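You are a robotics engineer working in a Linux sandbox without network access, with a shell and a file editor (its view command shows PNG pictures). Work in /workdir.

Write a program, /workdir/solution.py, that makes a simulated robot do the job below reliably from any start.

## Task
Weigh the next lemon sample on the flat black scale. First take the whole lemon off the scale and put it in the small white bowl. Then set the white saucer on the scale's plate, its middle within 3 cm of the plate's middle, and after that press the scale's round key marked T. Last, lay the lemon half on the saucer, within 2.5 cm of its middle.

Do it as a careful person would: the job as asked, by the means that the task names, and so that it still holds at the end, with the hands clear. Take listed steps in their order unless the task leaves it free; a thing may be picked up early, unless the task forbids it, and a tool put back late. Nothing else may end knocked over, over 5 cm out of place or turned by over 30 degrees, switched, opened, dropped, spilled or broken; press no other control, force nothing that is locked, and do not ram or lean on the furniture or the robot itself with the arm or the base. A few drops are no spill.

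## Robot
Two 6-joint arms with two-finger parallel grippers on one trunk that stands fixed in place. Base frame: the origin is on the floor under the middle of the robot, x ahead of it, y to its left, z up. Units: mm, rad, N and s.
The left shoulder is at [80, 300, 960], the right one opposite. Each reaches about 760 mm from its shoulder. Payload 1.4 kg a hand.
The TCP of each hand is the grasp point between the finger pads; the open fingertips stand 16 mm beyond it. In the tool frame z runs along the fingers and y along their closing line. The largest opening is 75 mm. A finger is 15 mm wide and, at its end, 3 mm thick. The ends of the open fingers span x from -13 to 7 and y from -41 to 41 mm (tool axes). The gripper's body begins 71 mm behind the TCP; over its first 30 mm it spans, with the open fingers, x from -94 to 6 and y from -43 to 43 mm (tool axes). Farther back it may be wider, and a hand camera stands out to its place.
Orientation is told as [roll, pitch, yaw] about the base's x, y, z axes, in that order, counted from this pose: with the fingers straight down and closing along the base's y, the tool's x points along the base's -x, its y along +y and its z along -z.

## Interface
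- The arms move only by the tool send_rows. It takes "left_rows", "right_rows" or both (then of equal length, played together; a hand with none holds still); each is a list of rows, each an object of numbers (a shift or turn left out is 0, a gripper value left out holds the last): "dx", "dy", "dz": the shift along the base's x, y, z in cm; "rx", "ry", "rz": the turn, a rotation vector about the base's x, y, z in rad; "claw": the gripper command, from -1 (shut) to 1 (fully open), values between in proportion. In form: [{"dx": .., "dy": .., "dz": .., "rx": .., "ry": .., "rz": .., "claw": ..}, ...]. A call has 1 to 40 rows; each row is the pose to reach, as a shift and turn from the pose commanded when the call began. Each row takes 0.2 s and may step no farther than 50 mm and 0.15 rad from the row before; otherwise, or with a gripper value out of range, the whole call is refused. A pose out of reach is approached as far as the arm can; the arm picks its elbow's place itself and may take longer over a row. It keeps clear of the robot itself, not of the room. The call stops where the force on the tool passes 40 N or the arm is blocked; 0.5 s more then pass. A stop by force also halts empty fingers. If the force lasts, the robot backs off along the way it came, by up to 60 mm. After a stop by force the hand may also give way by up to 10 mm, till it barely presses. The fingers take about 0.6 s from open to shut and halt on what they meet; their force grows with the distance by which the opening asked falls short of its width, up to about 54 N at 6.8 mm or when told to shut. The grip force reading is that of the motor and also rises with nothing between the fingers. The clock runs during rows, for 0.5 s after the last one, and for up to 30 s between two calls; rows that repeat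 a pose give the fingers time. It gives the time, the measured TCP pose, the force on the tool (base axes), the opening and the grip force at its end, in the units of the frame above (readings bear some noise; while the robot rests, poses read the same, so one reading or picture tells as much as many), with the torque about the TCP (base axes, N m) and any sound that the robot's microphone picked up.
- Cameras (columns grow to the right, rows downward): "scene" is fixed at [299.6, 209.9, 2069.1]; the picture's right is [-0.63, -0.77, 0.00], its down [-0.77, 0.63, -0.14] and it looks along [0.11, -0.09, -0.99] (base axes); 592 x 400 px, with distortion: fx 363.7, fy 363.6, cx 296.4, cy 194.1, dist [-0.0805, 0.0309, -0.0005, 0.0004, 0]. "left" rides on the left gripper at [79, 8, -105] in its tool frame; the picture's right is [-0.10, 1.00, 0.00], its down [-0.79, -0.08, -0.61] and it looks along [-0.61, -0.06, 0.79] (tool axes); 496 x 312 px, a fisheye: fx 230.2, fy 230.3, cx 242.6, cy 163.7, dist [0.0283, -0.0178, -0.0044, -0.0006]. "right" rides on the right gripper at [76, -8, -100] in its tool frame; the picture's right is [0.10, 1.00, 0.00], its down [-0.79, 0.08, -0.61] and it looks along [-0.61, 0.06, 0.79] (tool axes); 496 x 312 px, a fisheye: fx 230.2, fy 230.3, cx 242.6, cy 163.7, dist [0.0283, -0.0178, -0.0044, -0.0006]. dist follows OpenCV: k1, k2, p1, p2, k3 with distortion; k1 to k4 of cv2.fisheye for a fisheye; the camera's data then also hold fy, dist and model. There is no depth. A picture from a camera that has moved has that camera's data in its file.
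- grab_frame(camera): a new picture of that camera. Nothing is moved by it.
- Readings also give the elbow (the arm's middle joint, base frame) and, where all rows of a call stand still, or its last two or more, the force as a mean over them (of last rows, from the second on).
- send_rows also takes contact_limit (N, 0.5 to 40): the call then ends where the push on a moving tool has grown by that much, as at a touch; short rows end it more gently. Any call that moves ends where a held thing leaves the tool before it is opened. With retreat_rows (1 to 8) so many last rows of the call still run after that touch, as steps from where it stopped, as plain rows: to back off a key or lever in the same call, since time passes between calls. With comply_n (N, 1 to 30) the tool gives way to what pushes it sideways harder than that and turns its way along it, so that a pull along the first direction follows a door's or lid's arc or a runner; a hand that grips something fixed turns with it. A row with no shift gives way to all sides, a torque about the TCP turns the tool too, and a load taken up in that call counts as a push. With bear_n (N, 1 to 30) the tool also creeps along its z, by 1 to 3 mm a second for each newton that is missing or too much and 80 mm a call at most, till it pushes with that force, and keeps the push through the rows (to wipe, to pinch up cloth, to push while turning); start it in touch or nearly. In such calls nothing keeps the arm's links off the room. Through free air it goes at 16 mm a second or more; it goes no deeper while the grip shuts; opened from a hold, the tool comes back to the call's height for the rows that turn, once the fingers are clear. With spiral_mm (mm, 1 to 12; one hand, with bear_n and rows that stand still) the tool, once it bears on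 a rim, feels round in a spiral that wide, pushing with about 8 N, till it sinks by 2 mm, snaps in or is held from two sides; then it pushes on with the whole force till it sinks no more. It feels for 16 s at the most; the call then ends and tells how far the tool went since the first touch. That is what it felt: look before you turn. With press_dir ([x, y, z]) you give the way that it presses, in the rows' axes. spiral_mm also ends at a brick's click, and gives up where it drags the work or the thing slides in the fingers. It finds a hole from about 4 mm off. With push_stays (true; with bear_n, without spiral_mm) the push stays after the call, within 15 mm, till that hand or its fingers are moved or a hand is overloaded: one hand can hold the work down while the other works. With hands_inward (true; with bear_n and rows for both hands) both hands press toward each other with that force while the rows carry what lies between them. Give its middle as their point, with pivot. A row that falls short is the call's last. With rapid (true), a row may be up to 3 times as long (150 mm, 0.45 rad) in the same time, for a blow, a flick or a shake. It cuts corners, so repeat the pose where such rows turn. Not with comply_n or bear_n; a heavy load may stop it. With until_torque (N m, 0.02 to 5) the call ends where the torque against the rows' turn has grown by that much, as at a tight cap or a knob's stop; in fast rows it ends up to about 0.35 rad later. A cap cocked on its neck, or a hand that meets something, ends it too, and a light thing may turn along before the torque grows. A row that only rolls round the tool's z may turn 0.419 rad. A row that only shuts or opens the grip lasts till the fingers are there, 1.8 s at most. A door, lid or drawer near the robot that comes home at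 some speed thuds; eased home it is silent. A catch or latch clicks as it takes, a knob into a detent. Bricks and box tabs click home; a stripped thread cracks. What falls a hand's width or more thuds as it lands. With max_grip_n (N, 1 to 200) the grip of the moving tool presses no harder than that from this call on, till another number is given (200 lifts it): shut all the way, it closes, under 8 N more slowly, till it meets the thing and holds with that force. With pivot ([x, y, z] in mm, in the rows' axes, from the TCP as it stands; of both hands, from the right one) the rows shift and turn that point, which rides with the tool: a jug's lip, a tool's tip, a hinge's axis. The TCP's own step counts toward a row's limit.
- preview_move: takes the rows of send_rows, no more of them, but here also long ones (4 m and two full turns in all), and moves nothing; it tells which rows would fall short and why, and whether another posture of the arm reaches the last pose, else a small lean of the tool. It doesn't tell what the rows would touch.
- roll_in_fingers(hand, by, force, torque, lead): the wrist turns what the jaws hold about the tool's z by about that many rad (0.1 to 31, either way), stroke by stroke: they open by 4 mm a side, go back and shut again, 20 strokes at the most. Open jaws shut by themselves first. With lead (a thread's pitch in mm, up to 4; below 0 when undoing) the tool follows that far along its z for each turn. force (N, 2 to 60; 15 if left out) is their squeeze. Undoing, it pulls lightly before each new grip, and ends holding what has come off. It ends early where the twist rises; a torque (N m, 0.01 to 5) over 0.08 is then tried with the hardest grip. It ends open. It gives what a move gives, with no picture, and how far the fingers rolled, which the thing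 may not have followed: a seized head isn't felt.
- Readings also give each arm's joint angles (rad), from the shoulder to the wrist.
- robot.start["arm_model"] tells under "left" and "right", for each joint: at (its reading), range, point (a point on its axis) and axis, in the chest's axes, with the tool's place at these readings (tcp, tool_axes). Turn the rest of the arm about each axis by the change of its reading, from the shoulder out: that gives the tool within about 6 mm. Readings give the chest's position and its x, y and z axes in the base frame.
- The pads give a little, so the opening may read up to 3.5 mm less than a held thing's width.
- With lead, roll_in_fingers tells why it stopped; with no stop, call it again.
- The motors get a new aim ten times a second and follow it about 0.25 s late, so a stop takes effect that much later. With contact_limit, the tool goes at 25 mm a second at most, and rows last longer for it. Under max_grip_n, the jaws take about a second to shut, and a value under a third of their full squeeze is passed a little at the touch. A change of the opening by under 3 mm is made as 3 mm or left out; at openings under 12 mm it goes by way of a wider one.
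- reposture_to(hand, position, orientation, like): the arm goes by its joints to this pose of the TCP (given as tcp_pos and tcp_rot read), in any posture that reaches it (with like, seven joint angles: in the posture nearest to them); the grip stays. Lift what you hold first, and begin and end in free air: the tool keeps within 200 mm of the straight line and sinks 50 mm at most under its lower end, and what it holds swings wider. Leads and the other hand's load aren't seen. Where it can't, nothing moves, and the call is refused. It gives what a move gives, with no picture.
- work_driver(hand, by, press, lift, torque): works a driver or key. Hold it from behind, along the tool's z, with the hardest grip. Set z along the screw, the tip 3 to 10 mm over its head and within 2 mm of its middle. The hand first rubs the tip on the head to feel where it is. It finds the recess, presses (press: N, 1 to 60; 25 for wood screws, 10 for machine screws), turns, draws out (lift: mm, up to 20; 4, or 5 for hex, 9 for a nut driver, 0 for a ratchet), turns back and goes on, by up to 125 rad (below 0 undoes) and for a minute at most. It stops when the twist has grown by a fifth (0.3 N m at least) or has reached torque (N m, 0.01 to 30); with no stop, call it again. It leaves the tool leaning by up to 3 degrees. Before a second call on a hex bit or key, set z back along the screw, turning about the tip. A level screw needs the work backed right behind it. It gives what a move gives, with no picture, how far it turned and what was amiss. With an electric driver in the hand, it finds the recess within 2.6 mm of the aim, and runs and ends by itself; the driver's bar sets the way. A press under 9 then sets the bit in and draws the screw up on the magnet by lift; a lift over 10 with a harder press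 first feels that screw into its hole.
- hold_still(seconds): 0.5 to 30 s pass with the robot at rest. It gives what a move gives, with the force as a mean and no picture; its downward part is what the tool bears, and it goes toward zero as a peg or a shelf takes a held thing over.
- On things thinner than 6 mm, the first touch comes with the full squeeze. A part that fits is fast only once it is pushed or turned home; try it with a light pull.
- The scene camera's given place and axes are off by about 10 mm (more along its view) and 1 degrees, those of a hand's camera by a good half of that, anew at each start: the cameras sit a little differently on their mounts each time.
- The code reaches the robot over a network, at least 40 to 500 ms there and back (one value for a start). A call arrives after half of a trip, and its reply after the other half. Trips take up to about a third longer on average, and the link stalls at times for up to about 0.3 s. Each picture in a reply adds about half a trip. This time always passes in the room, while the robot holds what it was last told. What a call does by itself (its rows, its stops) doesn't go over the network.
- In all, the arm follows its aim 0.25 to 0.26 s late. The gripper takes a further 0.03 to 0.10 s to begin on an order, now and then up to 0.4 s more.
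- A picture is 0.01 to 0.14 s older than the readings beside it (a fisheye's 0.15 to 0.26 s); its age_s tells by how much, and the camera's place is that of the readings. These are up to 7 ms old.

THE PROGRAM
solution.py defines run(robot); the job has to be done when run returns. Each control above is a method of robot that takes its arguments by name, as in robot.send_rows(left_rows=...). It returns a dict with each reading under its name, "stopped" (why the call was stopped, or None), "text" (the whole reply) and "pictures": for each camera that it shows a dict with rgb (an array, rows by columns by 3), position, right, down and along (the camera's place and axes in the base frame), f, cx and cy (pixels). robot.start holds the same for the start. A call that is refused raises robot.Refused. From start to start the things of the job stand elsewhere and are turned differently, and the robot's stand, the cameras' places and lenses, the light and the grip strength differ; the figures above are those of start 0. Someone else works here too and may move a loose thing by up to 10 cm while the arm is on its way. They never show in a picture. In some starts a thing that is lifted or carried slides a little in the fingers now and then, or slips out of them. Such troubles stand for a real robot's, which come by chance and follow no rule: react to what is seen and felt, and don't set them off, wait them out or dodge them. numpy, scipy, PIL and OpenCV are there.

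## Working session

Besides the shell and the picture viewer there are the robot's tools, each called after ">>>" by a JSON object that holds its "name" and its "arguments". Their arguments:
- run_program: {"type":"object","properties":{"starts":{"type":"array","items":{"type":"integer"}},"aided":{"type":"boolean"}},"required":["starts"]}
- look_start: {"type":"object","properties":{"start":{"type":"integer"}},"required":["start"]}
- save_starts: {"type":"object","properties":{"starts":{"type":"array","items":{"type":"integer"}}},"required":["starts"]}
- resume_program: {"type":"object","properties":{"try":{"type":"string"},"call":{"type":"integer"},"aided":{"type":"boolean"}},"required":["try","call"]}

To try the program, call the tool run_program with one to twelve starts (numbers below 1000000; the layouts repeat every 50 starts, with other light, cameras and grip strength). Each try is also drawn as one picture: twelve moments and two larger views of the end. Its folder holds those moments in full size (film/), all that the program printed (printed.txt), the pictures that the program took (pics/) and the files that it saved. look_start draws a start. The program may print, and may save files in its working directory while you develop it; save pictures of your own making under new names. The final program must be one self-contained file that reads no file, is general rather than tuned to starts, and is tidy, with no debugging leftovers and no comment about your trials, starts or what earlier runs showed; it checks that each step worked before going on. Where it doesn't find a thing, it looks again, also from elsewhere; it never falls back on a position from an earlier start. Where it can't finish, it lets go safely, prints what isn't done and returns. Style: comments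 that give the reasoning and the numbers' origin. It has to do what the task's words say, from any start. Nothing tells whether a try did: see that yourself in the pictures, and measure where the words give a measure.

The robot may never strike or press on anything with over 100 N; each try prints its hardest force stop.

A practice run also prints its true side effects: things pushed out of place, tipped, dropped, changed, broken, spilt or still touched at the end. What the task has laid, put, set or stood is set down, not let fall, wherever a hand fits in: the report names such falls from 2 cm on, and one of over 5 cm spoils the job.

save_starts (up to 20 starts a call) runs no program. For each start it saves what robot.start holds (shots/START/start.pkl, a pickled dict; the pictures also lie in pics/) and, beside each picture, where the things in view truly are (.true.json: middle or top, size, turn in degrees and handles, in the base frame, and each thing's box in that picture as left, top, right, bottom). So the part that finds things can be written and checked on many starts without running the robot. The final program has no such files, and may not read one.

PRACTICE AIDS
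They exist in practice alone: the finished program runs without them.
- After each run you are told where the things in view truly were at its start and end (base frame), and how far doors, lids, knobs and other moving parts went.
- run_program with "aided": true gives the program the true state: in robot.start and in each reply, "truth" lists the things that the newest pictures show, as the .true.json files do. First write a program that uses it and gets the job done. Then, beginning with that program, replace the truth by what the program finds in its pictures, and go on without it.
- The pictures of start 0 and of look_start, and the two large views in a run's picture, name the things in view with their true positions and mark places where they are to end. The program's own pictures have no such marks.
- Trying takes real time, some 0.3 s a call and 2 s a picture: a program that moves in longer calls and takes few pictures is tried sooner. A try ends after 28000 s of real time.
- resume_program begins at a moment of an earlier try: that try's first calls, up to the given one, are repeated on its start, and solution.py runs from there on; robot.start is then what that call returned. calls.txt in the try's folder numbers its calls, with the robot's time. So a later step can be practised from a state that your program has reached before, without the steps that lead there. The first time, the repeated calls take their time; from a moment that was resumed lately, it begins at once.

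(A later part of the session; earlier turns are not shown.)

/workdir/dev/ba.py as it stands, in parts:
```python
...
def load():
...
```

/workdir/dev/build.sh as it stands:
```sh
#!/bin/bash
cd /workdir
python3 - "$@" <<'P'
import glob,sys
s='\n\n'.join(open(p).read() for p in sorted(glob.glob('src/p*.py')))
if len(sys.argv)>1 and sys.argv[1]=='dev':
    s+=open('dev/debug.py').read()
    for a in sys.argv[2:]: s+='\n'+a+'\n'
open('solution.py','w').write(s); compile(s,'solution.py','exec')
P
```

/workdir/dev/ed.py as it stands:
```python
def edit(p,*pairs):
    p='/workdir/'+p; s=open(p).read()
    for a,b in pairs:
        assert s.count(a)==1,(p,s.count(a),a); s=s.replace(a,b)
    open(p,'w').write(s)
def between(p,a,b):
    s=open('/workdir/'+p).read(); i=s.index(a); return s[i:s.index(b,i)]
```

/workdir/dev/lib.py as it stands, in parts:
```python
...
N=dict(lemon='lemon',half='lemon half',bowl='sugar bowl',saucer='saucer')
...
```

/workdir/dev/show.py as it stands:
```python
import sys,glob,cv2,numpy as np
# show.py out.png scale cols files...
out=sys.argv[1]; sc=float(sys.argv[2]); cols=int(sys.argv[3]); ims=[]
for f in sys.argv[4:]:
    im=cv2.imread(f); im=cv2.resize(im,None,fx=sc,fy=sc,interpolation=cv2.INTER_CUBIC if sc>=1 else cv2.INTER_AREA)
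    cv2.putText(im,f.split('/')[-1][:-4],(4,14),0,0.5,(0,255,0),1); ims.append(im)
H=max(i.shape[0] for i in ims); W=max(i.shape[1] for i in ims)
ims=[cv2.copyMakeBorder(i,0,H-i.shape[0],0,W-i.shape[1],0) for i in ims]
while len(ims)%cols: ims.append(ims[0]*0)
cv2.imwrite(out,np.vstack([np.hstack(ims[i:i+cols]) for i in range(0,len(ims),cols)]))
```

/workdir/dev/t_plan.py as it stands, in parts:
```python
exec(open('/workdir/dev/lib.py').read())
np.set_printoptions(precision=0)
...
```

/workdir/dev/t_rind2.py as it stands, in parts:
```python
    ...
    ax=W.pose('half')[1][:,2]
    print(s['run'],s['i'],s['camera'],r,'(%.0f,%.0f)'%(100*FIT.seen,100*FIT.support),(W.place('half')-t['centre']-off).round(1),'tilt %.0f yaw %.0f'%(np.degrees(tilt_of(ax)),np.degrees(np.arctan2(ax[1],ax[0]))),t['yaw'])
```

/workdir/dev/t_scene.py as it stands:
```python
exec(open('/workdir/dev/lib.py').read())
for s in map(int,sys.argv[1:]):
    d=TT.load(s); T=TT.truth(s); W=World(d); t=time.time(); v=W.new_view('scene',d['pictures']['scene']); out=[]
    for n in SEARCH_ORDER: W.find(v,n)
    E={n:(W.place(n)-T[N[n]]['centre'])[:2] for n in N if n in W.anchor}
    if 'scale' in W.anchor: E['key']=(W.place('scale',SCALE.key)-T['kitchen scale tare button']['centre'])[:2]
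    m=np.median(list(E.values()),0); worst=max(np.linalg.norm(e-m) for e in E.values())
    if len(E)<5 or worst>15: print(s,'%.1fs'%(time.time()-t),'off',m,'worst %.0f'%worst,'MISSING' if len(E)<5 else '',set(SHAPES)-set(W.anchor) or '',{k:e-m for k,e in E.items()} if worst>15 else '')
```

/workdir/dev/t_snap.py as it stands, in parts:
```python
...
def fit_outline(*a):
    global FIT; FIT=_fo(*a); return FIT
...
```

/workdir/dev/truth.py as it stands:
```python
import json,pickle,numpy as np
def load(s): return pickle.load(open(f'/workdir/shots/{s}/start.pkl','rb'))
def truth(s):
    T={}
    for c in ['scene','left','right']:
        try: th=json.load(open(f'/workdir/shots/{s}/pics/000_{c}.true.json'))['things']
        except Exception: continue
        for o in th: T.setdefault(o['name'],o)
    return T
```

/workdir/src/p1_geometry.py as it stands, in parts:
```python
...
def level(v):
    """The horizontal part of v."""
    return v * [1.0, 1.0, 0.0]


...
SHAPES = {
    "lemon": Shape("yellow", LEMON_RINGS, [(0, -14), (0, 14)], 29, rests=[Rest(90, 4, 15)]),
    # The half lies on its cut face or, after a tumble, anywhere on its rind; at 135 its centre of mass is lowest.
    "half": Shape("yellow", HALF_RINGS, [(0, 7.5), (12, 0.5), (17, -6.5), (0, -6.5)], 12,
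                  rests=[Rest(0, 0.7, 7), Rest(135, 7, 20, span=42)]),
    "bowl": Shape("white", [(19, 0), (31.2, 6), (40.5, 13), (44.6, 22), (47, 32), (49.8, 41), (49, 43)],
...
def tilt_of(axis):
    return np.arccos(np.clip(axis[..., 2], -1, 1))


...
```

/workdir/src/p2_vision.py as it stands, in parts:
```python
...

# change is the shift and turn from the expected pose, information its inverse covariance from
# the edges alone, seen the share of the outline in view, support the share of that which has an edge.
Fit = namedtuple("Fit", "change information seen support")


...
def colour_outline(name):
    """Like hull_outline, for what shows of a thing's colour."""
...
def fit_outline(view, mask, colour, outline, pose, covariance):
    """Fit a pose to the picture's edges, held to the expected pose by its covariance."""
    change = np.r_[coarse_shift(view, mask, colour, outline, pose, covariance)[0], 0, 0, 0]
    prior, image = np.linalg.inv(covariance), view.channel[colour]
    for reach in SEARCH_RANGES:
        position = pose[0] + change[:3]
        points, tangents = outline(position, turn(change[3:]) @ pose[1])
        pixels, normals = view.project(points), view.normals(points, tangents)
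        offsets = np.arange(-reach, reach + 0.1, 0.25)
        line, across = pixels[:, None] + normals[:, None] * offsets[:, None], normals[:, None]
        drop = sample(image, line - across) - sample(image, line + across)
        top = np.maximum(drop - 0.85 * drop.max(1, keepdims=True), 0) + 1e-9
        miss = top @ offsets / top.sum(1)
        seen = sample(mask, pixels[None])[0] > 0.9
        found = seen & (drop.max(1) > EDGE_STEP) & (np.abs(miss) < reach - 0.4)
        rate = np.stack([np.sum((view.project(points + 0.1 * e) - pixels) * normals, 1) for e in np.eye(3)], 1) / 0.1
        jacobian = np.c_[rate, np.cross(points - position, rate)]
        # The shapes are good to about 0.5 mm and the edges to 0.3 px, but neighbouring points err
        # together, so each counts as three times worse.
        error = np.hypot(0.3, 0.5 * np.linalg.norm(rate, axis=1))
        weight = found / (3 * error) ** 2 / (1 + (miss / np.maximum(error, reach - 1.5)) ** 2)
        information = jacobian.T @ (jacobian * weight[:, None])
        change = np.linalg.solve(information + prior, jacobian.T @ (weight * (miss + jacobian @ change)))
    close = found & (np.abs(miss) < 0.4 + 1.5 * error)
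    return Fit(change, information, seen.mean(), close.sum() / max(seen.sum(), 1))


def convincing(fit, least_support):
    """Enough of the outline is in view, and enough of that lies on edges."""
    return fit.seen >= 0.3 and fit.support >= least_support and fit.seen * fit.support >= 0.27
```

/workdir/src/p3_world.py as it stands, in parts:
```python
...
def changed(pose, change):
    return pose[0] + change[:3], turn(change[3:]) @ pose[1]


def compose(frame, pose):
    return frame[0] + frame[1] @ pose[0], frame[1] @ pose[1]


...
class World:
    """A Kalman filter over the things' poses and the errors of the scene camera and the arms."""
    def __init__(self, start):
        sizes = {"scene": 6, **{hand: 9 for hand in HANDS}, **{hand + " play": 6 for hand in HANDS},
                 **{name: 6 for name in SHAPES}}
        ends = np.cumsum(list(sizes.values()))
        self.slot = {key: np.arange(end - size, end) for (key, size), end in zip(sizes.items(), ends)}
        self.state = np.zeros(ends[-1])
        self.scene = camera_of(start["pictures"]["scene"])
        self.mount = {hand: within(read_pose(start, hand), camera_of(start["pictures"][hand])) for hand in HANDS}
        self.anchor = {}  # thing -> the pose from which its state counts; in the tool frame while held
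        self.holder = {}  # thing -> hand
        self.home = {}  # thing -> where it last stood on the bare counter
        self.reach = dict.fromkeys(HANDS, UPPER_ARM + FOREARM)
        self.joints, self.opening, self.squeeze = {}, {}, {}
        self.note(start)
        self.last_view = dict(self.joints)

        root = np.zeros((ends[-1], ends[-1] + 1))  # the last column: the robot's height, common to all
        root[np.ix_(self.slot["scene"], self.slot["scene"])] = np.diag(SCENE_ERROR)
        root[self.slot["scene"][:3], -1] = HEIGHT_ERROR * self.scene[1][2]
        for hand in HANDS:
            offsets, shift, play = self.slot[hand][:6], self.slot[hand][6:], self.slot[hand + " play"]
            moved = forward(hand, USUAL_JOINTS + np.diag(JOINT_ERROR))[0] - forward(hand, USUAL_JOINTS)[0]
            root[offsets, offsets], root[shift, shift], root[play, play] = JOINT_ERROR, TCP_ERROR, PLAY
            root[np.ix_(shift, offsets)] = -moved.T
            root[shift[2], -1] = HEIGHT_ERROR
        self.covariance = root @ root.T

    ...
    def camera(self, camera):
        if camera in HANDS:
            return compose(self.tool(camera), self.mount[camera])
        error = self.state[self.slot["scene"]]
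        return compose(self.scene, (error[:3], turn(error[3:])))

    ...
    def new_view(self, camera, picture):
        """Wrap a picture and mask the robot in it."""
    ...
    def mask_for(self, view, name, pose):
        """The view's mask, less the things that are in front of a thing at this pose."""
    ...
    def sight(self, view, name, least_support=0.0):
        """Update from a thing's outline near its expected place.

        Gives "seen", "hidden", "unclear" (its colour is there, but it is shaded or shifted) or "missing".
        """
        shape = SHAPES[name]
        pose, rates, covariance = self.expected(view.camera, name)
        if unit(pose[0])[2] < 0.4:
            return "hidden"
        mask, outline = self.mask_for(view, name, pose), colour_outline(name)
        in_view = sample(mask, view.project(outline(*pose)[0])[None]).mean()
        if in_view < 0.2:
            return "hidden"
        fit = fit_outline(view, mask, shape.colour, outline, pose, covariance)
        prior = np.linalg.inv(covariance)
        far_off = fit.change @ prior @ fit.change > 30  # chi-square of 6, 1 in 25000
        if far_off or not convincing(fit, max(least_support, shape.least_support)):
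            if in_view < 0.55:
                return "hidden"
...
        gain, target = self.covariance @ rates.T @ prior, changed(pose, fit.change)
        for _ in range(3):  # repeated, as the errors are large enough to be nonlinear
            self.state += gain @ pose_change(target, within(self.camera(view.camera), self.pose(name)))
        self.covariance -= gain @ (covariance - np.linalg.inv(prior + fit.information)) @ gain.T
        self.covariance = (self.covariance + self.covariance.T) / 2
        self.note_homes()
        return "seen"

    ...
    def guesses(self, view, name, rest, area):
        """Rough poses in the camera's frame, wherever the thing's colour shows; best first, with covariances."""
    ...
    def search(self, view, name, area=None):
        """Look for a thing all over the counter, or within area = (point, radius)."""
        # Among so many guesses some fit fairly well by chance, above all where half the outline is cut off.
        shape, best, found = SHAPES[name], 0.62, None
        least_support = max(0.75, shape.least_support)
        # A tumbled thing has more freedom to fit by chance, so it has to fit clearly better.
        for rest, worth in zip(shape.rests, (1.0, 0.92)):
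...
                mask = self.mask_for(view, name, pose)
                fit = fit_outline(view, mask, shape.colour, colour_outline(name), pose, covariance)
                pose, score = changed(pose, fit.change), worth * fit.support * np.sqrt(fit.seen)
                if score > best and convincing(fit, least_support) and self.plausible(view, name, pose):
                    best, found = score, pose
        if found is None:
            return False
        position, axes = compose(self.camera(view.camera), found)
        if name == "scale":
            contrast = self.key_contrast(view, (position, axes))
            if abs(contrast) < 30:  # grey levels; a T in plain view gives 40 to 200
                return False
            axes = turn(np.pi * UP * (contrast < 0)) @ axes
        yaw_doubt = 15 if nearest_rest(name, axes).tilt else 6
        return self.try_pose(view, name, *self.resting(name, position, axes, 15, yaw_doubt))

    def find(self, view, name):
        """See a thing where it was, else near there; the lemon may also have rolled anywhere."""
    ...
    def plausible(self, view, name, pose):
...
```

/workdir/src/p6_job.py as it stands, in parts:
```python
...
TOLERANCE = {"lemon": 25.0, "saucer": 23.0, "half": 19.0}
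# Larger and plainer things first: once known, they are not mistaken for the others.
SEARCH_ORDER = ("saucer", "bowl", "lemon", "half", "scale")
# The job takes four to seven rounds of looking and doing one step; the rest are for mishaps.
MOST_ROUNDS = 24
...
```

```bash
cd /workdir && cut -c1-210 runs/025_start311/trace.txt | grep -v "travel" | head -80
```

```text
[  0.0] PREPARE  
[  0.0]   search scene saucer True [ 492.  -534.7  934. ]
[  0.0]   search scene bowl True [ 373.3 -717.   932.4]
[  0.0]   search scene lemon True [ 371.  -717.2  964.6]
[  0.0]   search scene half True [ 240.8 -670.8  954.5]
[  0.0]   search scene scale True [ 421.6 -457.4  938. ]
[  0.0]   view 0 scene saucer:s(100,100)[-34.2  -2.1  -4.2] bowl:s(100,100)[-36.7   3.4  14.7] lemon:s(100,100)[-35.    3.1  11.5] half:s(100,100)[-34.1   4.2  10.4] scale:s(100,100)[-33.6  -2.1   0. ]
[260.7]   calibrate left True support 0.95 [-0.8  0.8  7.4]
[260.7]   view 1 left saucer:s(100,100)[-33.2  -2.6   1.4] bowl:h lemon:h half:s(89,64)[-33.2   2.9   5.6] scale:s(100,88)[-31.3  -2.3  -0. ]
[271.3]   calibrate right True support 0.98 [0.5 3.4 0.9]
[271.3]   view 2 right saucer:s(100,100)[-24.9  -5.5   1.9] bowl:s(70,95)[-27.4  -1.2  10.9] lemon:s(55,84)[-25.4  -0.8   8.9] half:h scale:s(36,100)[-22.7  -4.9   0. ]
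[276.1] SURVEY  
[276.1]   view 3 scene saucer:s(100,100)[-25.2  -5.4   1.9] bowl:s(98,100)[-27.1  -0.8  10.8] lemon:s(100,98)[-25.5  -0.6   8.5] half:s(100,100)[-24.8   2.4  10.6] scale:s(100,100)[-22.8  -4.9   0. ]
[276.1] TARE  
[280.8]   view 4 right saucer:s(64,97)[-22.4  -2.9   2. ] bowl:s(77,95)[-24.5   1.4   7.7] lemon:s(45,76)[-22.5   1.5   5.6] half:s(73,83)[-21.4   5.   10.3] scale:s(100,100)[-19.7  -2.4   0. ]
[280.8]      width 27.0
[283.2]   glide right [ 398.8 -498.4  982.6] err [ 0.5  0.4 -0.4] [ 0.2  0.  -0.2] F [-0.3, -0.4, 1.6]
[283.2]   view 5 right saucer:s(59,94)[-21.9  -2.5   2. ] bowl:s(77,95)[-24.2   1.8   6.7] lemon:h(36,75) half:s(52,79)[-20.9   5.6   9.9] scale:s(100,100)[-18.7  -1.6   0. ]
[283.2]      width 27.0
[285.2]   glide right [ 399.7 -497.5  965.6] err [ 0.6 -1.5  1. ] [ 0.1  0.1 -0.1] F [3.0, -1.9, 1.2]
[287.9]   !! None ['heard: click']
[287.9]   pressed F [3.2, -1.5, 7.0] tip-key [-0.  -1.5 -0.8]
[292.8]   text width 27.0
[292.8]   view 6 right scale:s(100,100)[-18.6  -1.5   0. ]
[292.8]      width 27.0
[297.3] SURVEY  
[297.3]   view 7 scene saucer:s(100,100)[-21.9  -2.6   1.9] bowl:s(98,100)[-24.    2.1   6.7] lemon:s(100,96)[-22.1   2.    4.7] half:s(100,100)[-21.    5.8   9.9] scale:s(100,100)[-19.   -2.3   0.1]
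[297.3] PICK RIGHT HALF c0.8 [ 256.5 -671.8  956.9] tilt24 side-12 roll-3 spare79
[303.2]   view 8 right saucer:s(75,100)[-21.5  -2.8   1.8] bowl:s(66,92)[-24.5   2.3   6. ] lemon:s(30,100)[-22.4   2.4   3.8] scale:h half:s(100,100)[-21.9   6.7   9.1]
[306.3]   glide right [ 254.  -652.7  997.1] err [ 0.3 -0.1  1.6] [-0.2 -0.2  0.3] F [0.2, 0.1, 0.7]
[306.3]   view 9 right saucer:s(59,100)[-21.6  -2.6   1.8] bowl:s(45,80)[-24.5   2.4   5.9] lemon:h(21,100) scale:h half:s(100,100)[-22.2   6.7   8.7]
[308.9]   glide right [ 254.7 -663.8  972. ] err [-1.7  0.1 -0.9] [ 0.2  0.2 -0.5] F [0.3, 1.0, 1.3]
[308.9]   view 10 right saucer:s(41,100)[-21.7  -2.4   1.9] bowl:h(21,92) lemon:h scale:h half:s(100,100)[-22.3   6.5   8. ]
[312.6]   glide right [ 255.3 -671.2  954.9] err [-0.5 -0.8 -0.3] [-0.2 -0.   0. ] F [0.9, -0.7, 0.1]
[312.6]   view 11 right saucer:s(30,100)[-21.7  -2.2   2. ] bowl:h lemon:h scale:h half:s(100,100)[-22.    6.    7.5]
[315.8]   fingers right 0 -> 51.6 force 16.0
[318.0]   glide right [ 253.9 -672.   980.5] err [-0.4  1.4 -0.2] [0.6 0.3 0. ] F [-1.0, 1.7, -1.1]
[318.0]   view 12 right saucer:s(39,100)[-22.   -2.1   2. ] bowl:s(43,83)[-24.6   2.2   5.5] lemon:h scale:h half:s(61,88)[-21.7   5.2   5.5]
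[318.0]      in hand half [ 2.1 -0.1  1.5] axis [99.6 -0.2 -8.7] tilt 105.2
[318.0] PUT RIGHT HALF 
[318.0]   plan put c0.1 [ 504.3 -534.3  968. ] tilt48 side-14 roll12 spare103 
[324.1]   view 13 right bowl:h(52,28) lemon:s(36,100)[-21.6   2.3   2.9] scale:h half:M(75,31)[-28.9   7.    5.7] saucer:s(89,100)[-20.1  -2.    1.9]
[324.1]      in hand half [ 2.1 -0.1  1.5] axis [99.6 -0.2 -8.7] tilt 132.2
[324.1]   plan put c0.0 [ 506.1 -534.2  968. ] tilt48 side-14 roll12 spare98 
[326.7]   glide right [ 506.1 -534.2  996. ] err [ 1.  -0.8  0.8] [-0.4 -0.3 -0.3] F [-5.2, 1.3, -1.4]
[326.7]   view 14 right bowl:h(46,31) lemon:s(32,100)[-21.6   2.3   2.9] scale:h half:s(66,81)[-18.5  -3.1  -1. ] saucer:s(95,100)[-20.1  -1.8   1.9]
[326.7]      in hand half [-3.1 -0.3 16.5] axis [99.1  4.2 12.6] tilt 145.6
[326.7]   plan put c0.3 [ 495.6 -523.9  973.1] tilt48 side-15 roll13 spare107 
[329.3]   glide right [ 495.6 -523.9  983.1] err [ 1.9 -0.2 -2.4] [0.1 0.3 0. ] F [4.7, -2.8, 0.8]
[329.3]   view 15 right bowl:h(52,38) lemon:s(38,95)[-21.5   2.3   2.7] scale:s(38,100)[-18.2  -1.1   0.1] half:s(68,71)[-17.5  -4.8  -0.3] saucer:s(82,100)[-20.3  -2.2   1.8]
[329.3]      in hand half [-4.3 -0.2 17.7] axis [98.1  6.5 18.1] tilt 148.0
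[329.3]   plan put c0.5 [ 494.  -523.2  973.1] tilt48 side-15 roll13 spare109 
[329.3] LET_GO RIGHT HALF 
[333.9]   fingers right 68 -> 68.0 force 0.0
[337.1]   glide right [ 471.4 -505.  1024.5] err [ 1.1  1.7 -1. ] [ 0.1 -0.   0.3] F [0.4, -0.7, -2.5]
[341.9] SURVEY  
[341.9]   view 16 scene saucer:s(100,100)[-22.1  -1.3   1.9] bowl:s(96,100)[-24.5   3.3   4.8] lemon:s(100,98)[-22.7   3.2   2.7] half:s(100,98)[-21.5  -0.8   1. ] scale:s(100,100)[-19.3  -0.3   0.1]
```

>>> {"name": "save_starts", "arguments": {"starts": [1000,1001,1002,1003,1004,1005,1006,1007,1008,1009,1010,1011,1012,1013,1014,1015,1016,1017,1018,1019]}}

```text
shots/1000: start.pkl, pics/000_scene.true.json, pics/000_right.true.json, pics/000_left.true.json
shots/1001: start.pkl, pics/000_scene.true.json, pics/000_right.true.json, pics/000_left.true.json
shots/1002: start.pkl, pics/000_scene.true.json, pics/000_right.true.json, pics/000_left.true.json
shots/1003: start.pkl, pics/000_scene.true.json, pics/000_right.true.json, pics/000_left.true.json
shots/1004: start.pkl, pics/000_scene.true.json, pics/000_right.true.json, pics/000_left.true.json
shots/1005: start.pkl, pics/000_scene.true.json, pics/000_right.true.json, pics/000_left.true.json
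shots/1006: start.pkl, pics/000_scene.true.json, pics/000_right.true.json, pics/000_left.true.json
shots/1007: start.pkl, pics/000_scene.true.json, pics/000_right.true.json, pics/000_left.true.json
shots/1008: start.pkl, pics/000_scene.true.json, pics/000_right.true.json, pics/000_left.true.json
shots/1009: start.pkl, pics/000_scene.true.json, pics/000_right.true.json, pics/000_left.true.json
shots/1010: start.pkl, pics/000_scene.true.json, pics/000_right.true.json, pics/000_left.true.json
shots/1011: start.pkl, pics/000_scene.true.json, pics/000_right.true.json, pics/000_left.true.json
shots/1012: start.pkl, pics/000_scene.true.json, pics/000_right.true.json, pics/000_left.true.json
shots/1013: start.pkl, pics/000_scene.true.json, pics/000_right.true.json, pics/000_left.true.json
shots/1014: start.pkl, pics/000_scene.true.json, pics/000_right.true.json, pics/000_left.true.json
shots/1015: start.pkl, pics/000_scene.true.json, pics/000_right.true.json, pics/000_left.true.json
shots/1016: start.pkl, pics/000_scene.true.json, pics/000_right.true.json, pics/000_left.true.json
shots/1017: start.pkl, pics/000_scene.true.json, pics/000_right.true.json, pics/000_left.true.json
shots/1018: start.pkl, pics/000_scene.true.json, pics/000_right.true.json, pics/000_left.true.json
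shots/1019: start.pkl, pics/000_scene.true.json, pics/000_right.true.json, pics/000_left.true.json
```

>>> {"name": "save_starts", "arguments": {"starts": [1020,1021,1022,1023,1024,1025,1026,1027,1028,1029,1030,1031,1032,1033,1034,1035,1036,1037,1038,1039]}}

```text
shots/1020: start.pkl, pics/000_scene.true.json, pics/000_right.true.json, pics/000_left.true.json
shots/1021: start.pkl, pics/000_scene.true.json, pics/000_right.true.json, pics/000_left.true.json
shots/1022: start.pkl, pics/000_scene.true.json, pics/000_right.true.json, pics/000_left.true.json
shots/1023: start.pkl, pics/000_scene.true.json, pics/000_right.true.json, pics/000_left.true.json
shots/1024: start.pkl, pics/000_scene.true.json, pics/000_right.true.json, pics/000_left.true.json
shots/1025: start.pkl, pics/000_scene.true.json, pics/000_right.true.json, pics/000_left.true.json
shots/1026: start.pkl, pics/000_scene.true.json, pics/000_right.true.json, pics/000_left.true.json
shots/1027: start.pkl, pics/000_scene.true.json, pics/000_right.true.json, pics/000_left.true.json
shots/1028: start.pkl, pics/000_scene.true.json, pics/000_right.true.json, pics/000_left.true.json
shots/1029: start.pkl, pics/000_scene.true.json, pics/000_right.true.json, pics/000_left.true.json
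shots/1030: start.pkl, pics/000_scene.true.json, pics/000_right.true.json, pics/000_left.true.json
shots/1031: start.pkl, pics/000_scene.true.json, pics/000_right.true.json, pics/000_left.true.json
shots/1032: start.pkl, pics/000_scene.true.json, pics/000_right.true.json, pics/000_left.true.json
shots/1033: start.pkl, pics/000_scene.true.json, pics/000_right.true.json, pics/000_left.true.json
shots/1034: start.pkl, pics/000_scene.true.json, pics/000_right.true.json, pics/000_left.true.json
shots/1035: start.pkl, pics/000_scene.true.json, pics/000_right.true.json, pics/000_left.true.json
shots/1036: start.pkl, pics/000_scene.true.json, pics/000_right.true.json, pics/000_left.true.json
shots/1037: start.pkl, pics/000_scene.true.json, pics/000_right.true.json, pics/000_left.true.json
shots/1038: start.pkl, pics/000_scene.true.json, pics/000_right.true.json, pics/000_left.true.json
shots/1039: start.pkl, pics/000_scene.true.json, pics/000_right.true.json, pics/000_left.true.json
```

>>> {"name": "save_starts", "arguments": {"starts": [1040,1041,1042,1043,1044,1045,1046,1047,1048,1049]}}

```text
shots/1040: start.pkl, pics/000_scene.true.json, pics/000_right.true.json, pics/000_left.true.json
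shots/1041: start.pkl, pics/000_scene.true.json, pics/000_right.true.json, pics/000_left.true.json
shots/1042: start.pkl, pics/000_scene.true.json, pics/000_right.true.json, pics/000_left.true.json
shots/1043: start.pkl, pics/000_scene.true.json, pics/000_right.true.json, pics/000_left.true.json
shots/1044: start.pkl, pics/000_scene.true.json, pics/000_right.true.json, pics/000_left.true.json
shots/1045: start.pkl, pics/000_scene.true.json, pics/000_right.true.json, pics/000_left.true.json
shots/1046: start.pkl, pics/000_scene.true.json, pics/000_right.true.json, pics/000_left.true.json
shots/1047: start.pkl, pics/000_scene.true.json, pics/000_right.true.json, pics/000_left.true.json
shots/1048: start.pkl, pics/000_scene.true.json, pics/000_right.true.json, pics/000_left.true.json
shots/1049: start.pkl, pics/000_scene.true.json, pics/000_right.true.json, pics/000_left.true.json
```

```bash
cd /workdir && cat dev/lib.py; (python3 dev/t_scene.py $(seq 0 49) > /tmp/s1.txt 2>&1 &  python3 dev/t_scene.py $(seq 1000 1049) > /tmp/s2.txt 2>&1; wait); cat /tmp/s1.txt /tmp/s2.txt
```

```text
import sys,time,pickle,os; sys.path.insert(0,'/workdir/dev')
import glob
exec(''.join(open(p).read()+'\n\n' for p in sorted(glob.glob('/workdir/src/p*.py'))))
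import truth as TT
N=dict(lemon='lemon',half='lemon half',bowl='sugar bowl',saucer='saucer')
np.set_printoptions(precision=1,suppress=True,linewidth=200)
def true_place(T,n):
    if n=='scale': return np.array(T['kitchen scale tare button']['centre'])+[0,0,2]
    return np.array(T[N[n]]['centre'])-[0,0,dict(lemon=0,half=0,bowl=21.5,saucer=9.5)[n]]
def est_place(W,n): return W.place(n,SCALE.key) if n=='scale' else W.place(n)
def draw(W,view,scale=2):
    im=cv2.resize(view.rgb[...,::-1].astype(np.uint8),None,fx=scale,fy=scale,interpolation=cv2.INTER_CUBIC)
    m=cv2.resize(view.mask,None,fx=scale,fy=scale,interpolation=cv2.INTER_NEAREST)
    cs,_=cv2.findContours((m>.5).astype(np.uint8),cv2.RETR_LIST,cv2.CHAIN_APPROX_NONE); cv2.drawContours(im,cs,-1,(255,128,0),1)
    def dots(P,c):
        for u,v in view.project(P[unit(P)[:,2]>0.2]): cv2.circle(im,(int(round((u+.5)*scale-.5)),int(round((v+.5)*scale-.5))),1,c,-1)
    cam=W.camera(view.camera)
    for n in W.anchor:
        pose=within(cam,W.pose(n))
        if unit(pose[0])[2]<0.3: continue
        dots(hull_outline(SHAPES[n].points)(*pose)[0],(0,0,255))
        if n=='scale': dots(pose[0]+(SCALE.key+revolved([(8.5,0)],16))@pose[1].T,(0,255,0))
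    if view.camera in HANDS: dots(finger_outline(W.opening[view.camera])(*within(W.mount[view.camera],(FINGERTIP,np.eye(3))))[0],(0,255,0))
    return im
def sheet(ims,cols):
    H=max(i.shape[0] for i in ims); W=max(i.shape[1] for i in ims)
    ims=[cv2.copyMakeBorder(i,0,H-i.shape[0],0,W-i.shape[1],0) for i in ims]
    while len(ims)%cols: ims.append(ims[0]*0)
    return np.vstack([np.hstack(ims[i:i+cols]) for i in range(0,len(ims),cols)])
0 3.6s off [ 1.  -5.7] worst 169 MISSING {'half'} {'lemon': array([ -40. , -164.6]), 'bowl': array([6.3, 5.6]), 'saucer': array([-3.6, -1.5]), 'key': array([3.6, 1.5])}
3 4.3s off [ 13.9 -11.7] worst 183 MISSING {'half'} {'lemon': array([ -56.2, -174.4]), 'bowl': array([-3.7,  3.9]), 'saucer': array([10.7, -0.8]), 'key': array([3.7, 0.8])}
6 3.8s off [-2.6  4. ] worst 217 MISSING {'half'} {'lemon': array([ -89.2, -197.5]), 'bowl': array([1.6, 3.7]), 'saucer': array([-1.6,  1.1]), 'key': array([ 2.2, -1.1])}
7 5.1s off [ 10.  -30.2] worst 176 MISSING {'half'} {'lemon': array([ -83.3, -154.5]), 'bowl': array([ 1.2, -0.6]), 'saucer': array([-0.4,  0.6]), 'key': array([0.4, 0.7])}
10 5.0s off [-11.9  -4.8] worst 5 MISSING {'scale'} 
23 4.2s off [11.8  4.4] worst 204 MISSING {'half'} {'lemon': array([ -85.1, -185.2]), 'bowl': array([3.1, 7.5]), 'saucer': array([-3.1,  0.2]), 'key': array([ 3.7, -0.2])}
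24 7.1s off [ 2.9 16.6] worst 6 MISSING {'scale'} 
27 5.5s off [ 5.1 -2.9] worst 3 MISSING {'scale'} 
31 4.0s off [-2.8 -6. ] worst 146 MISSING {'half'} {'lemon': array([ -72.5, -127.3]), 'bowl': array([3. , 9.4]), 'saucer': array([-2.2, -1.6]), 'key': array([2.2, 1.6])}
32 4.1s off [-3.8 -0. ] worst 312 MISSING {'half', 'scale'} {'lemon': array([ -81.1, -300.9]), 'bowl': array([0. , 3.9]), 'saucer': array([0.6, 0. ])}
45 4.2s off [-0.6 -2.3] worst 237 MISSING {'half'} {'lemon': array([-151. , -182.9]), 'bowl': array([5.2, 5.9]), 'saucer': array([-2.9,  0.7]), 'key': array([ 2.9, -0.7])}
46 4.1s off [-14.8 -18.6] worst 309 MISSING {'half', 'scale'} {'lemon': array([ -70.7, -300.5]), 'bowl': array([0. , 0.8]), 'saucer': array([3.2, 0. ])}
48 5.7s off [0.7 9.9] worst 209 MISSING {'half'} {'lemon': array([ -38.7, -205.1]), 'bowl': array([2.6, 4.5]), 'saucer': array([-0.3,  1. ]), 'key': array([ 0.3, -1. ])}
1004 5.3s off [-12.3  -2.9] worst 272 MISSING {'half'} {'lemon': array([-155.4, -222.7]), 'bowl': array([1.2, 2.4]), 'saucer': array([0.4, 0.5]), 'key': array([-0.4, -0.5])}
1008 5.6s off [-44.2 -27.7] worst 226 MISSING {'half'} {'lemon': array([ -46.4, -220.8]), 'bowl': array([10.3,  3. ]), 'saucer': array([-1.2,  2. ]), 'key': array([ 1.2, -2. ])}
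1009 4.8s off [ 0.5 -1.1] worst 252 MISSING {'half'} {'lemon': array([   4.1, -251.9]), 'bowl': array([-8.1,  0.7]), 'saucer': array([2.4, 0.8]), 'key': array([-2.4, -0.7])}
1010 5.5s off [ 2.9 -1.7] worst 178 MISSING {'half'} {'lemon': array([ -41.4, -172.7]), 'bowl': array([-0.9,  3.9]), 'saucer': array([ 2. , -0.1]), 'key': array([0.9, 0.1])}
1012 4.0s off [  5.3 -14. ] worst 233 MISSING {'half'} {'lemon': array([ -65.2, -223.2]), 'bowl': array([-0.6,  3.6]), 'saucer': array([ 0.6, -1.1]), 'key': array([0.6, 1.1])}
1013 5.1s off [  3.9 -25. ] worst 118 MISSING {'half'} {'lemon': array([   8., -118.]), 'bowl': array([0.4, 2.4]), 'saucer': array([-7.3, -0.9]), 'key': array([-0.4,  0.9])}
1014 3.4s off [-8.  12.4] worst 150 MISSING {'half'} {'lemon': array([ -78.7, -128. ]), 'bowl': array([-1.6,  4.1]), 'saucer': array([ 7.3, -0.2]), 'key': array([1.6, 0.2])}
1022 3.6s off [-8.1  4.7] worst 218 MISSING {'half'} {'lemon': array([ -58.9, -209.7]), 'bowl': array([-1.1,  1.6]), 'saucer': array([ 1.1, -0.4]), 'key': array([1.6, 0.4])}
1025 4.2s off [-9.6 36. ] worst 4 MISSING {'half'} 
1028 3.7s off [-1.5  4.5] worst 156 MISSING {'half'} {'lemon': array([ -76.2, -136.4]), 'bowl': array([-1.6,  7.1]), 'saucer': array([ 1.8, -0.5]), 'key': array([1.6, 0.5])}
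1031 4.7s off [  8.7 -15.9] worst 146 MISSING {'half'} {'lemon': array([ -69.4, -128.6]), 'bowl': array([4.3, 2.5]), 'saucer': array([-1.1,  0.7]), 'key': array([ 1.1, -0.7])}
1032 18.4s off [14.7  5.5] worst 6 MISSING {'scale', 'lemon'} 
1034 4.7s off [  7.8 -14.4] worst 268 MISSING {'half'} {'lemon': array([-121.7, -238.3]), 'bowl': array([-3.5, -0.1]), 'saucer': array([6.7, 0.1]), 'key': array([3.5, 1.3])}
1037 5.0s off [ 9.2 -9.9] worst 3 MISSING {'scale'} 
1044 3.6s off [13.5  5.5] worst 282 MISSING {'scale', 'half'} {'lemon': array([ -94.8, -265.7]), 'bowl': array([8.4, 5. ]), 'saucer': array([0., 0.])}
1048 3.9s off [-10.1 -19.2] worst 210 MISSING {'half'} {'lemon': array([ -47.5, -204.8]), 'bowl': array([-2.8,  1.5]), 'saucer': array([3.1, 0.2]), 'key': array([ 2.8, -0.2])}
```

```bash
cd /workdir && diff src_bak_022/p3_world.py src/p3_world.py; cat > dev/t_cand.py <<'P'
exec(open('/workdir/dev/lib.py').read())
name=sys.argv[1]
for s in map(int,sys.argv[2:]):
    d=TT.load(s); T=TT.truth(s); W=World(d); v=W.new_view('scene',d['pictures']['scene'])
    for n in SEARCH_ORDER[:SEARCH_ORDER.index(name)]: W.find(v,n)
    print(s,'lemon',T['lemon']['centre'],'half',T['lemon half']['centre'])
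    shape=SHAPES[name]
    for i,(pose,cov) in enumerate(W.guesses(v,name,shape.rests[0],None)[:20]):
        fit=fit_outline(v,W.mask_for(v,name,pose),shape.colour,colour_outline(name),pose,cov); p=changed(pose,fit.change)
        w=compose(W.camera('scene'),p)
        print('  ',i,w[0],'tilt %.0f'%np.degrees(tilt_of(w[1][:,2])),'seen %.2f sup %.2f chi %.1f'%(fit.seen,fit.support,fit.change@np.linalg.inv(cov)@fit.change),W.plausible(v,name,p))
P
python3 dev/t_cand.py lemon 0 1032
```

```text
148c148,149
<         heading = axes[:, 2 if rest.tilt else 0]
---
>         tilt = np.clip(tilt_of(axes[:, 2]) / DEG, rest.tilt - rest.span, rest.tilt + rest.span)
>         heading = axes[:, 2 if tilt else 0]
150,151c151,152
<         depth = 0 if name == "scale" else depth_below_origin(name, np.cos(rest.tilt * DEG))
<         pose = level(point) + (floor + depth) * UP, lying(rest, np.arctan2(heading[1], heading[0]))
---
>         depth = 0 if name == "scale" else depth_below_origin(name, np.cos(tilt * DEG))
>         pose = level(point) + (floor + depth) * UP, lying(tilt, np.arctan2(heading[1], heading[0]))
270c271
<             return "unclear" if self.filled(view, mask, name, pose) > 0.5 else "missing"
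---
>             return "unclear" if self.filled(view, mask, name, pose, shape.colour) > 0.5 else "missing"
332a334
>         tilts = np.unique(rest.tilt + rest.span * np.array([-2, 0, 2]) / 3)
335,336c337,338
<             for yaw in np.arange(0, period, step) * DEG:
<                 pose, sigmas = self.resting(name, spot, lying(rest, yaw), cell / 3.5, min(period, step) / 2)
---
>             for tilt, yaw in grid(tilts, np.arange(0, period, step) * DEG):
>                 pose, sigmas = self.resting(name, spot, lying(tilt, yaw), cell / 3.5, min(period, step) / 2)
346,347c348,350
<         shape, best, found = SHAPES[name], 0.0, None
<         least_support = max(0.75, shape.least_support)  # among so many guesses, some fit fairly well by chance
---
>         # Among so many guesses some fit fairly well by chance, above all where half the outline is cut off.
>         shape, best, found = SHAPES[name], 0.62, None
>         least_support = max(0.75, shape.least_support)
350c353
<             for pose, covariance in self.guesses(view, name, rest, area)[:14] if worth > best else []:
---
>             for pose, covariance in self.guesses(view, name, rest, area)[:20] if worth > best else []:
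370,371c373,374
<             under_lemon = name == "scale" and "lemon" in self.anchor
<             return self.search(view, name, (self.place("lemon"), 200) if under_lemon else None)
---
>             under_lemon = name == "scale" and "lemon" in self.anchor  # the display is 104 mm from the plate's middle
>             return self.search(view, name, (self.place("lemon"), 220) if under_lemon else None)
382,386c385,393
<         """The outline is filled with the thing's colour and is not that of a thing known already."""
<         middle = compose(self.camera(view.camera), pose)[0]
<         twins = [other for other in self.standing() if other != name and SHAPES[other].colour == SHAPES[name].colour
<                  and np.linalg.norm(level(self.place(other) - middle)) < 40]
<         return not twins and self.filled(view, self.mask_for(view, name, pose), name, pose) > 0.55
---
>         """The outline is filled with the thing's colour, or is the bowl with fruit in it, and is no other thing's."""
>         shape, middle = SHAPES[name], compose(self.camera(view.camera), pose)[0]
>         for other in set(self.standing()) - {name}:
>             nearest = 40 if "scale" in (name, other) else shape.radius + SHAPES[other].radius - 15
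>             if SHAPES[other].colour == shape.colour and np.linalg.norm(level(self.place(other) - middle)) < nearest:
>                 return False
>         if name == "bowl" and self.filled(view, view.mask, name, pose, "yellow", 0.3) > 0.55:
>             return True
>         return self.filled(view, self.mask_for(view, name, pose), name, pose, shape.colour) > 0.55
388,389c395,396
<     def filled(self, view, mask, name, pose):
<         """The share of a band inside the outline that has the thing's colour; a third may be in deep shade."""
---
>     def filled(self, view, mask, name, pose, colour, size=0.7):
>         """The share of a shrunk outline that has a colour; a third of it may be in deep shade."""
391c398
<         band = view.project(points.mean(0) + 0.7 * (points - points.mean(0)))[None]
---
>         band = view.project(points.mean(0) + size * (points - points.mean(0)))[None]
394c401
<         return view.has_colour(SHAPES[name].colour, band)[shown].sum() / max(lit.sum(), shown.sum() * 2 / 3, 1)
---
>         return view.has_colour(colour, band)[shown].sum() / max(lit.sum(), shown.sum() * 2 / 3, 1)
0 lemon [546.0, 104.0, 966.0] half [505.0, -68.0, 939.0]
   0 [547.7 104.1 966.4] tilt 91 seen 1.00 sup 0.95 chi 0.4 True
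   1 [549.2 103.4 959.6] tilt 91 seen 1.00 sup 0.95 chi 0.6 True
   2 [548.5 103.8 962.9] tilt 92 seen 1.00 sup 0.95 chi 0.5 True
   3 [547.8 104.1 966.1] tilt 97 seen 1.00 sup 0.96 chi 3.6 True
   4 [547.7 104.1 966.7] tilt 88 seen 1.00 sup 0.96 chi 4.1 True
   5 [549.3 103.3 959. ] tilt 96 seen 1.00 sup 0.96 chi 3.7 True
   6 [549.3 103.4 959.6] tilt 90 seen 1.00 sup 0.96 chi 4.3 True
   7 [547.3 104.3 968.1] tilt 91 seen 1.00 sup 0.96 chi 0.7 True
   8 [548.5 103.7 962.6] tilt 96 seen 1.00 sup 0.96 chi 3.7 True
   9 [548.5 103.8 963.3] tilt 89 seen 1.00 sup 0.96 chi 4.3 True
   10 [550.  103.  956.2] tilt 90 seen 1.00 sup 0.95 chi 1.3 True
   11 [547.4 104.2 967.6] tilt 97 seen 1.00 sup 0.96 chi 3.9 True
   12 [547.9 104.1 965.3] tilt 97 seen 1.00 sup 0.95 chi 13.4 True
   13 [550.1 103.1 956.4] tilt 88 seen 1.00 sup 0.96 chi 4.9 True
   14 [548.  104.  965.9] tilt 86 seen 1.00 sup 0.96 chi 14.2 True
   15 [547.3 104.3 968.3] tilt 88 seen 1.00 sup 0.96 chi 4.4 True
   16 [549.5 103.3 957.3] tilt 98 seen 1.00 sup 0.95 chi 12.9 True
   17 [549.7 103.2 958.3] tilt 87 seen 1.00 sup 0.95 chi 14.0 True
   18 [506.8 -65.3 945.6] tilt 33 seen 1.00 sup 1.00 chi 23.5 True
   19 [507.  -65.2 945.1] tilt 33 seen 1.00 sup 1.00 chi 24.1 True
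1032 lemon [596.0, 114.0, 966.0] half [517.0, -199.0, 939.0]
   0 [607.2 115.9 964.6] tilt 92 seen 1.00 sup 0.96 chi 0.5 True
   1 [607.4 116.  966.6] tilt 91 seen 1.00 sup 0.96 chi 0.4 True
   2 [606.8 115.5 961.3] tilt 92 seen 1.00 sup 0.96 chi 0.8 True
   3 [607.1 115.8 964.7] tilt 90 seen 1.00 sup 0.95 chi 3.7 True
   4 [607.2 115.9 964.2] tilt 94 seen 1.00 sup 0.95 chi 4.4 True
   5 [606.6 115.4 961.1] tilt 91 seen 1.00 sup 0.95 chi 4.0 True
   6 [607.3 116.  966.6] tilt 88 seen 1.00 sup 0.96 chi 3.5 True
   7 [607.5 116.  966.4] tilt 92 seen 1.00 sup 0.95 chi 4.3 True
   8 [606.8 115.5 960.6] tilt 95 seen 1.00 sup 0.95 chi 4.7 True
   9 [607.  115.8 963.4] tilt 92 seen 1.00 sup 0.96 chi 1.0 True
   10 [606.9 115.7 963.5] tilt 90 seen 1.00 sup 0.96 chi 4.3 True
   11 [ 539.9 -182.   951.4] tilt 68 seen 1.00 sup 0.62 chi 3.9 True
   12 [ 533.3 -195.2  934. ] tilt 37 seen 1.00 sup 1.00 chi 22.3 True
   13 [ 533.3 -194.5  935.4] tilt 37 seen 1.00 sup 1.00 chi 20.8 True
   14 [ 538.7 -192.5  962.5] tilt 83 seen 1.00 sup 0.48 chi 0.4 True
   15 [ 544.9 -179.8  956. ] tilt 84 seen 1.00 sup 0.50 chi 0.6 True
   16 [ 543.5 -192.4  961.4] tilt 86 seen 1.00 sup 0.48 chi 0.2 True
   17 [ 540.  -197.8  947.3] tilt 84 seen 1.00 sup 0.50 chi 0.4 True
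   18 [ 527.5 -192.5  948. ] tilt 81 seen 1.00 sup 0.52 chi 0.7 True
   19 [ 532.2 -196.9  929.6] tilt 39 seen 1.00 sup 0.98 chi 19.6 True
```

```bash
cd /workdir && cat > dev/t_cross.py <<'P'
exec(open('/workdir/dev/lib.py').read())
out=[]
for s in map(int,sys.argv[2:]):
    d=TT.load(s); T=TT.truth(s); W=World(d); v=W.new_view('scene',d['pictures']['scene'])
    for name,on in (('lemon','lemon'),('lemon','half'),('half','half'),('half','lemon'),('bowl','bowl'),('bowl','saucer'),('saucer','saucer'),('saucer','bowl')):
        shape=SHAPES[name]
        for r,rest in enumerate(shape.rests):
            if r and on=='half' or r and s%3: continue
            for i,(pose,cov) in enumerate(W.guesses(v,name,rest,(np.array(T[N[on]]['centre']),SHAPES[on].radius+45))[:20]):
                fit=fit_outline(v,W.mask_for(v,name,pose),shape.colour,colour_outline(name),pose,cov); p=changed(pose,fit.change)
                w=compose(W.camera('scene'),p)
                if np.linalg.norm(level(w[0]-T[N[on]]['centre']))<70 and convincing(fit,.75) and W.plausible(v,name,p):
                    out.append((s,name,on,r,fit.seen,fit.support,fit.change@np.linalg.inv(cov)@fit.change,np.degrees(tilt_of(w[1][:,2]))))
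pickle.dump(out,open(sys.argv[1],'wb'))
P
(timeout 560 python3 dev/t_cross.py /tmp/c1.pkl $(seq 0 2 49) & timeout 560 python3 dev/t_cross.py /tmp/c2.pkl $(seq 1001 2 1049) 1032; wait); python3 - <<'P'
import pickle,collections,numpy as np
o=pickle.load(open('/tmp/c1.pkl','rb'))+pickle.load(open('/tmp/c2.pkl','rb'))
for k in (0,0.01,0.02):
    B=collections.defaultdict(dict)
    for s,n,on,r,seen,sup,chi,t in o:
        sc=sup*seen**.5*(0.92 if r else 1)-k*chi
        if sc>B[n,on,r].get(s,(0,))[0]: B[n,on,r][s]=(sc,chi,t,sup)
    print('k',k)
    for key,v in B.items():
        a=np.array(sorted(v.values()))
        print('  ',key,len(v),'score low',a[:3,0].round(2),'high',a[-3:,0].round(2),'chi',a[:,1].min().round(1),a[:,1].max().round(1),'tilt',a[:,2].min().round(),a[:,2].max().round())
a=np.array([(x[6],x[7],x[5]) for x in o if x[1:3]==('lemon','half')]); print(a[a[:,0].argsort()][:10].round(2))
P
```

```text
k 0
   ('lemon', 'lemon', 0) 51 score low [0.96 0.96 0.96] high [1. 1. 1.] chi 0.0 5.1 tilt 84.0 100.0
   ('lemon', 'half', 0) 32 score low [0.66 0.66 0.75] high [1. 1. 1.] chi 0.2 32.1 tilt 25.0 156.0
   ('half', 'half', 0) 50 score low [0.8  0.8  0.84] high [1. 1. 1.] chi 0.0 2.7 tilt 0.0 2.0
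   ('bowl', 'bowl', 0) 51 score low [0.95 0.95 0.95] high [1. 1. 1.] chi 0.0 19.9 tilt 0.0 5.0
   ('saucer', 'saucer', 0) 51 score low [0.68 0.8  0.8 ] high [1. 1. 1.] chi 0.0 18.5 tilt 0.0 4.0
k 0.01
   ('lemon', 'lemon', 0) 51 score low [0.93 0.94 0.94] high [0.99 1.   1.  ] chi 0.0 2.1 tilt 84.0 99.0
   ('lemon', 'half', 0) 32 score low [0.51 0.55 0.58] high [0.82 0.82 0.88] chi 0.2 32.1 tilt 25.0 156.0
   ('half', 'half', 0) 50 score low [0.8  0.8  0.84] high [1. 1. 1.] chi 0.0 2.5 tilt 0.0 2.0
   ('bowl', 'bowl', 0) 51 score low [0.93 0.94 0.95] high [1. 1. 1.] chi 0.0 2.3 tilt 0.0 3.0
   ('saucer', 'saucer', 0) 51 score low [0.68 0.79 0.79] high [1. 1. 1.] chi 0.0 2.1 tilt 0.0 3.0
k 0.02
   ('lemon', 'lemon', 0) 51 score low [0.92 0.92 0.93] high [0.99 1.   1.  ] chi 0.0 2.1 tilt 84.0 99.0
   ('lemon', 'half', 0) 32 score low [0.26 0.28 0.3 ] high [0.65 0.66 0.76] chi 0.2 32.1 tilt 25.0 156.0
   ('half', 'half', 0) 50 score low [0.8  0.8  0.84] high [1. 1. 1.] chi 0.0 2.5 tilt 0.0 2.0
   ('bowl', 'bowl', 0) 51 score low [0.93 0.94 0.94] high [1. 1. 1.] chi 0.0 2.3 tilt 0.0 2.0
   ('saucer', 'saucer', 0) 51 score low [0.68 0.77 0.79] high [1. 1. 1.] chi 0.0 2.1 tilt 0.0 3.0
[[ 0.13 88.94  0.76]
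 [ 0.16 85.87  0.9 ]
 [ 0.2  85.44  0.87]
 [ 0.21 90.1   0.79]
 [ 0.21 88.24  0.79]
 [ 0.34 88.88  0.76]
 [ 0.39 92.2   0.79]
 [ 0.5  93.52  0.85]
 [ 0.5  92.99  0.85]
 [ 0.56 81.51  0.85]]
```

```bash
cd /workdir && python3 - <<'P'
exec(open('dev/ed.py').read())
edit('src/p2_vision.py',
("""# change is the shift and turn from the expected pose, information its inverse covariance from
# the edges alone, seen the share of the outline in view, support the share of that which has an edge.
Fit = namedtuple("Fit", "change information seen support")
""","""# change is the shift and turn from the expected pose, surprise its chi-square, information its inverse covariance
# from the edges alone, seen the share of the outline in view, support the share of that which has an edge.
Fit = namedtuple("Fit", "change surprise information seen support")
"""),
("return Fit(change, information,","return Fit(change, change @ prior @ change, information,"))
edit('src/p3_world.py',
("""        prior = np.linalg.inv(covariance)
        far_off = fit.change @ prior @ fit.change > 30  # chi-square of 6, 1 in 25000
""","""        far_off = fit.surprise > 30  # with 6 degrees of freedom, 1 in 25000
"""),
("""        gain, target = self.covariance""","""        prior = np.linalg.inv(covariance)
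        gain, target = self.covariance"""),
("""                pose, score = changed(pose, fit.change), worth * fit.support * np.sqrt(fit.seen)
""","""                # Stood on end, the lemon would fit the half too; a pose so far from any rest loses 0.3.
                pose, score = changed(pose, fit.change), worth * fit.support * np.sqrt(fit.seen) - 0.015 * fit.surprise
"""))
edit('src/p6_job.py',
("""# Larger and plainer things first: once known, they are not mistaken for the others.
SEARCH_ORDER = ("saucer", "bowl", "lemon", "half", "scale")
""","""# A known thing is not mistaken for another, and the half could pass for a partly hidden lemon but not the
# other way round. Dishes come before what may lie in them, and the lemon shows where the scale is.
SEARCH_ORDER = ("saucer", "bowl", "half", "lemon", "scale")
"""))
P
awk 'length>120 {print FILENAME":"FNR": "length}' src/*.py
(python3 dev/t_scene.py $(seq 0 49) > /tmp/s1.txt 2>&1 &  python3 dev/t_scene.py $(seq 1000 1049) > /tmp/s2.txt 2>&1; wait); cat /tmp/s1.txt /tmp/s2.txt
```

```text
10 5.7s off [-11.9  -4.9] worst 5 MISSING {'scale'} 
24 7.5s off [ 3.  16.5] worst 6 MISSING {'scale'} 
27 5.6s off [ 4.7 -2.5] worst 2 MISSING {'scale'} 
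1025 4.5s off [-9.  35.2] worst 5 MISSING {'half'} 
1032 6.0s off [13.2  5.1] worst 7 MISSING {'scale'} 
1037 5.4s off [10.4 -8.6] worst 3 MISSING {'scale'} 
```

```bash
cd /workdir && python3 dev/show.py v/a.png 1 3 shots/1025/pics/000_scene.png shots/1032/pics/000_scene.png shots/1037/pics/000_scene.png; dev/build.sh dev
```

```text
(no output)
```

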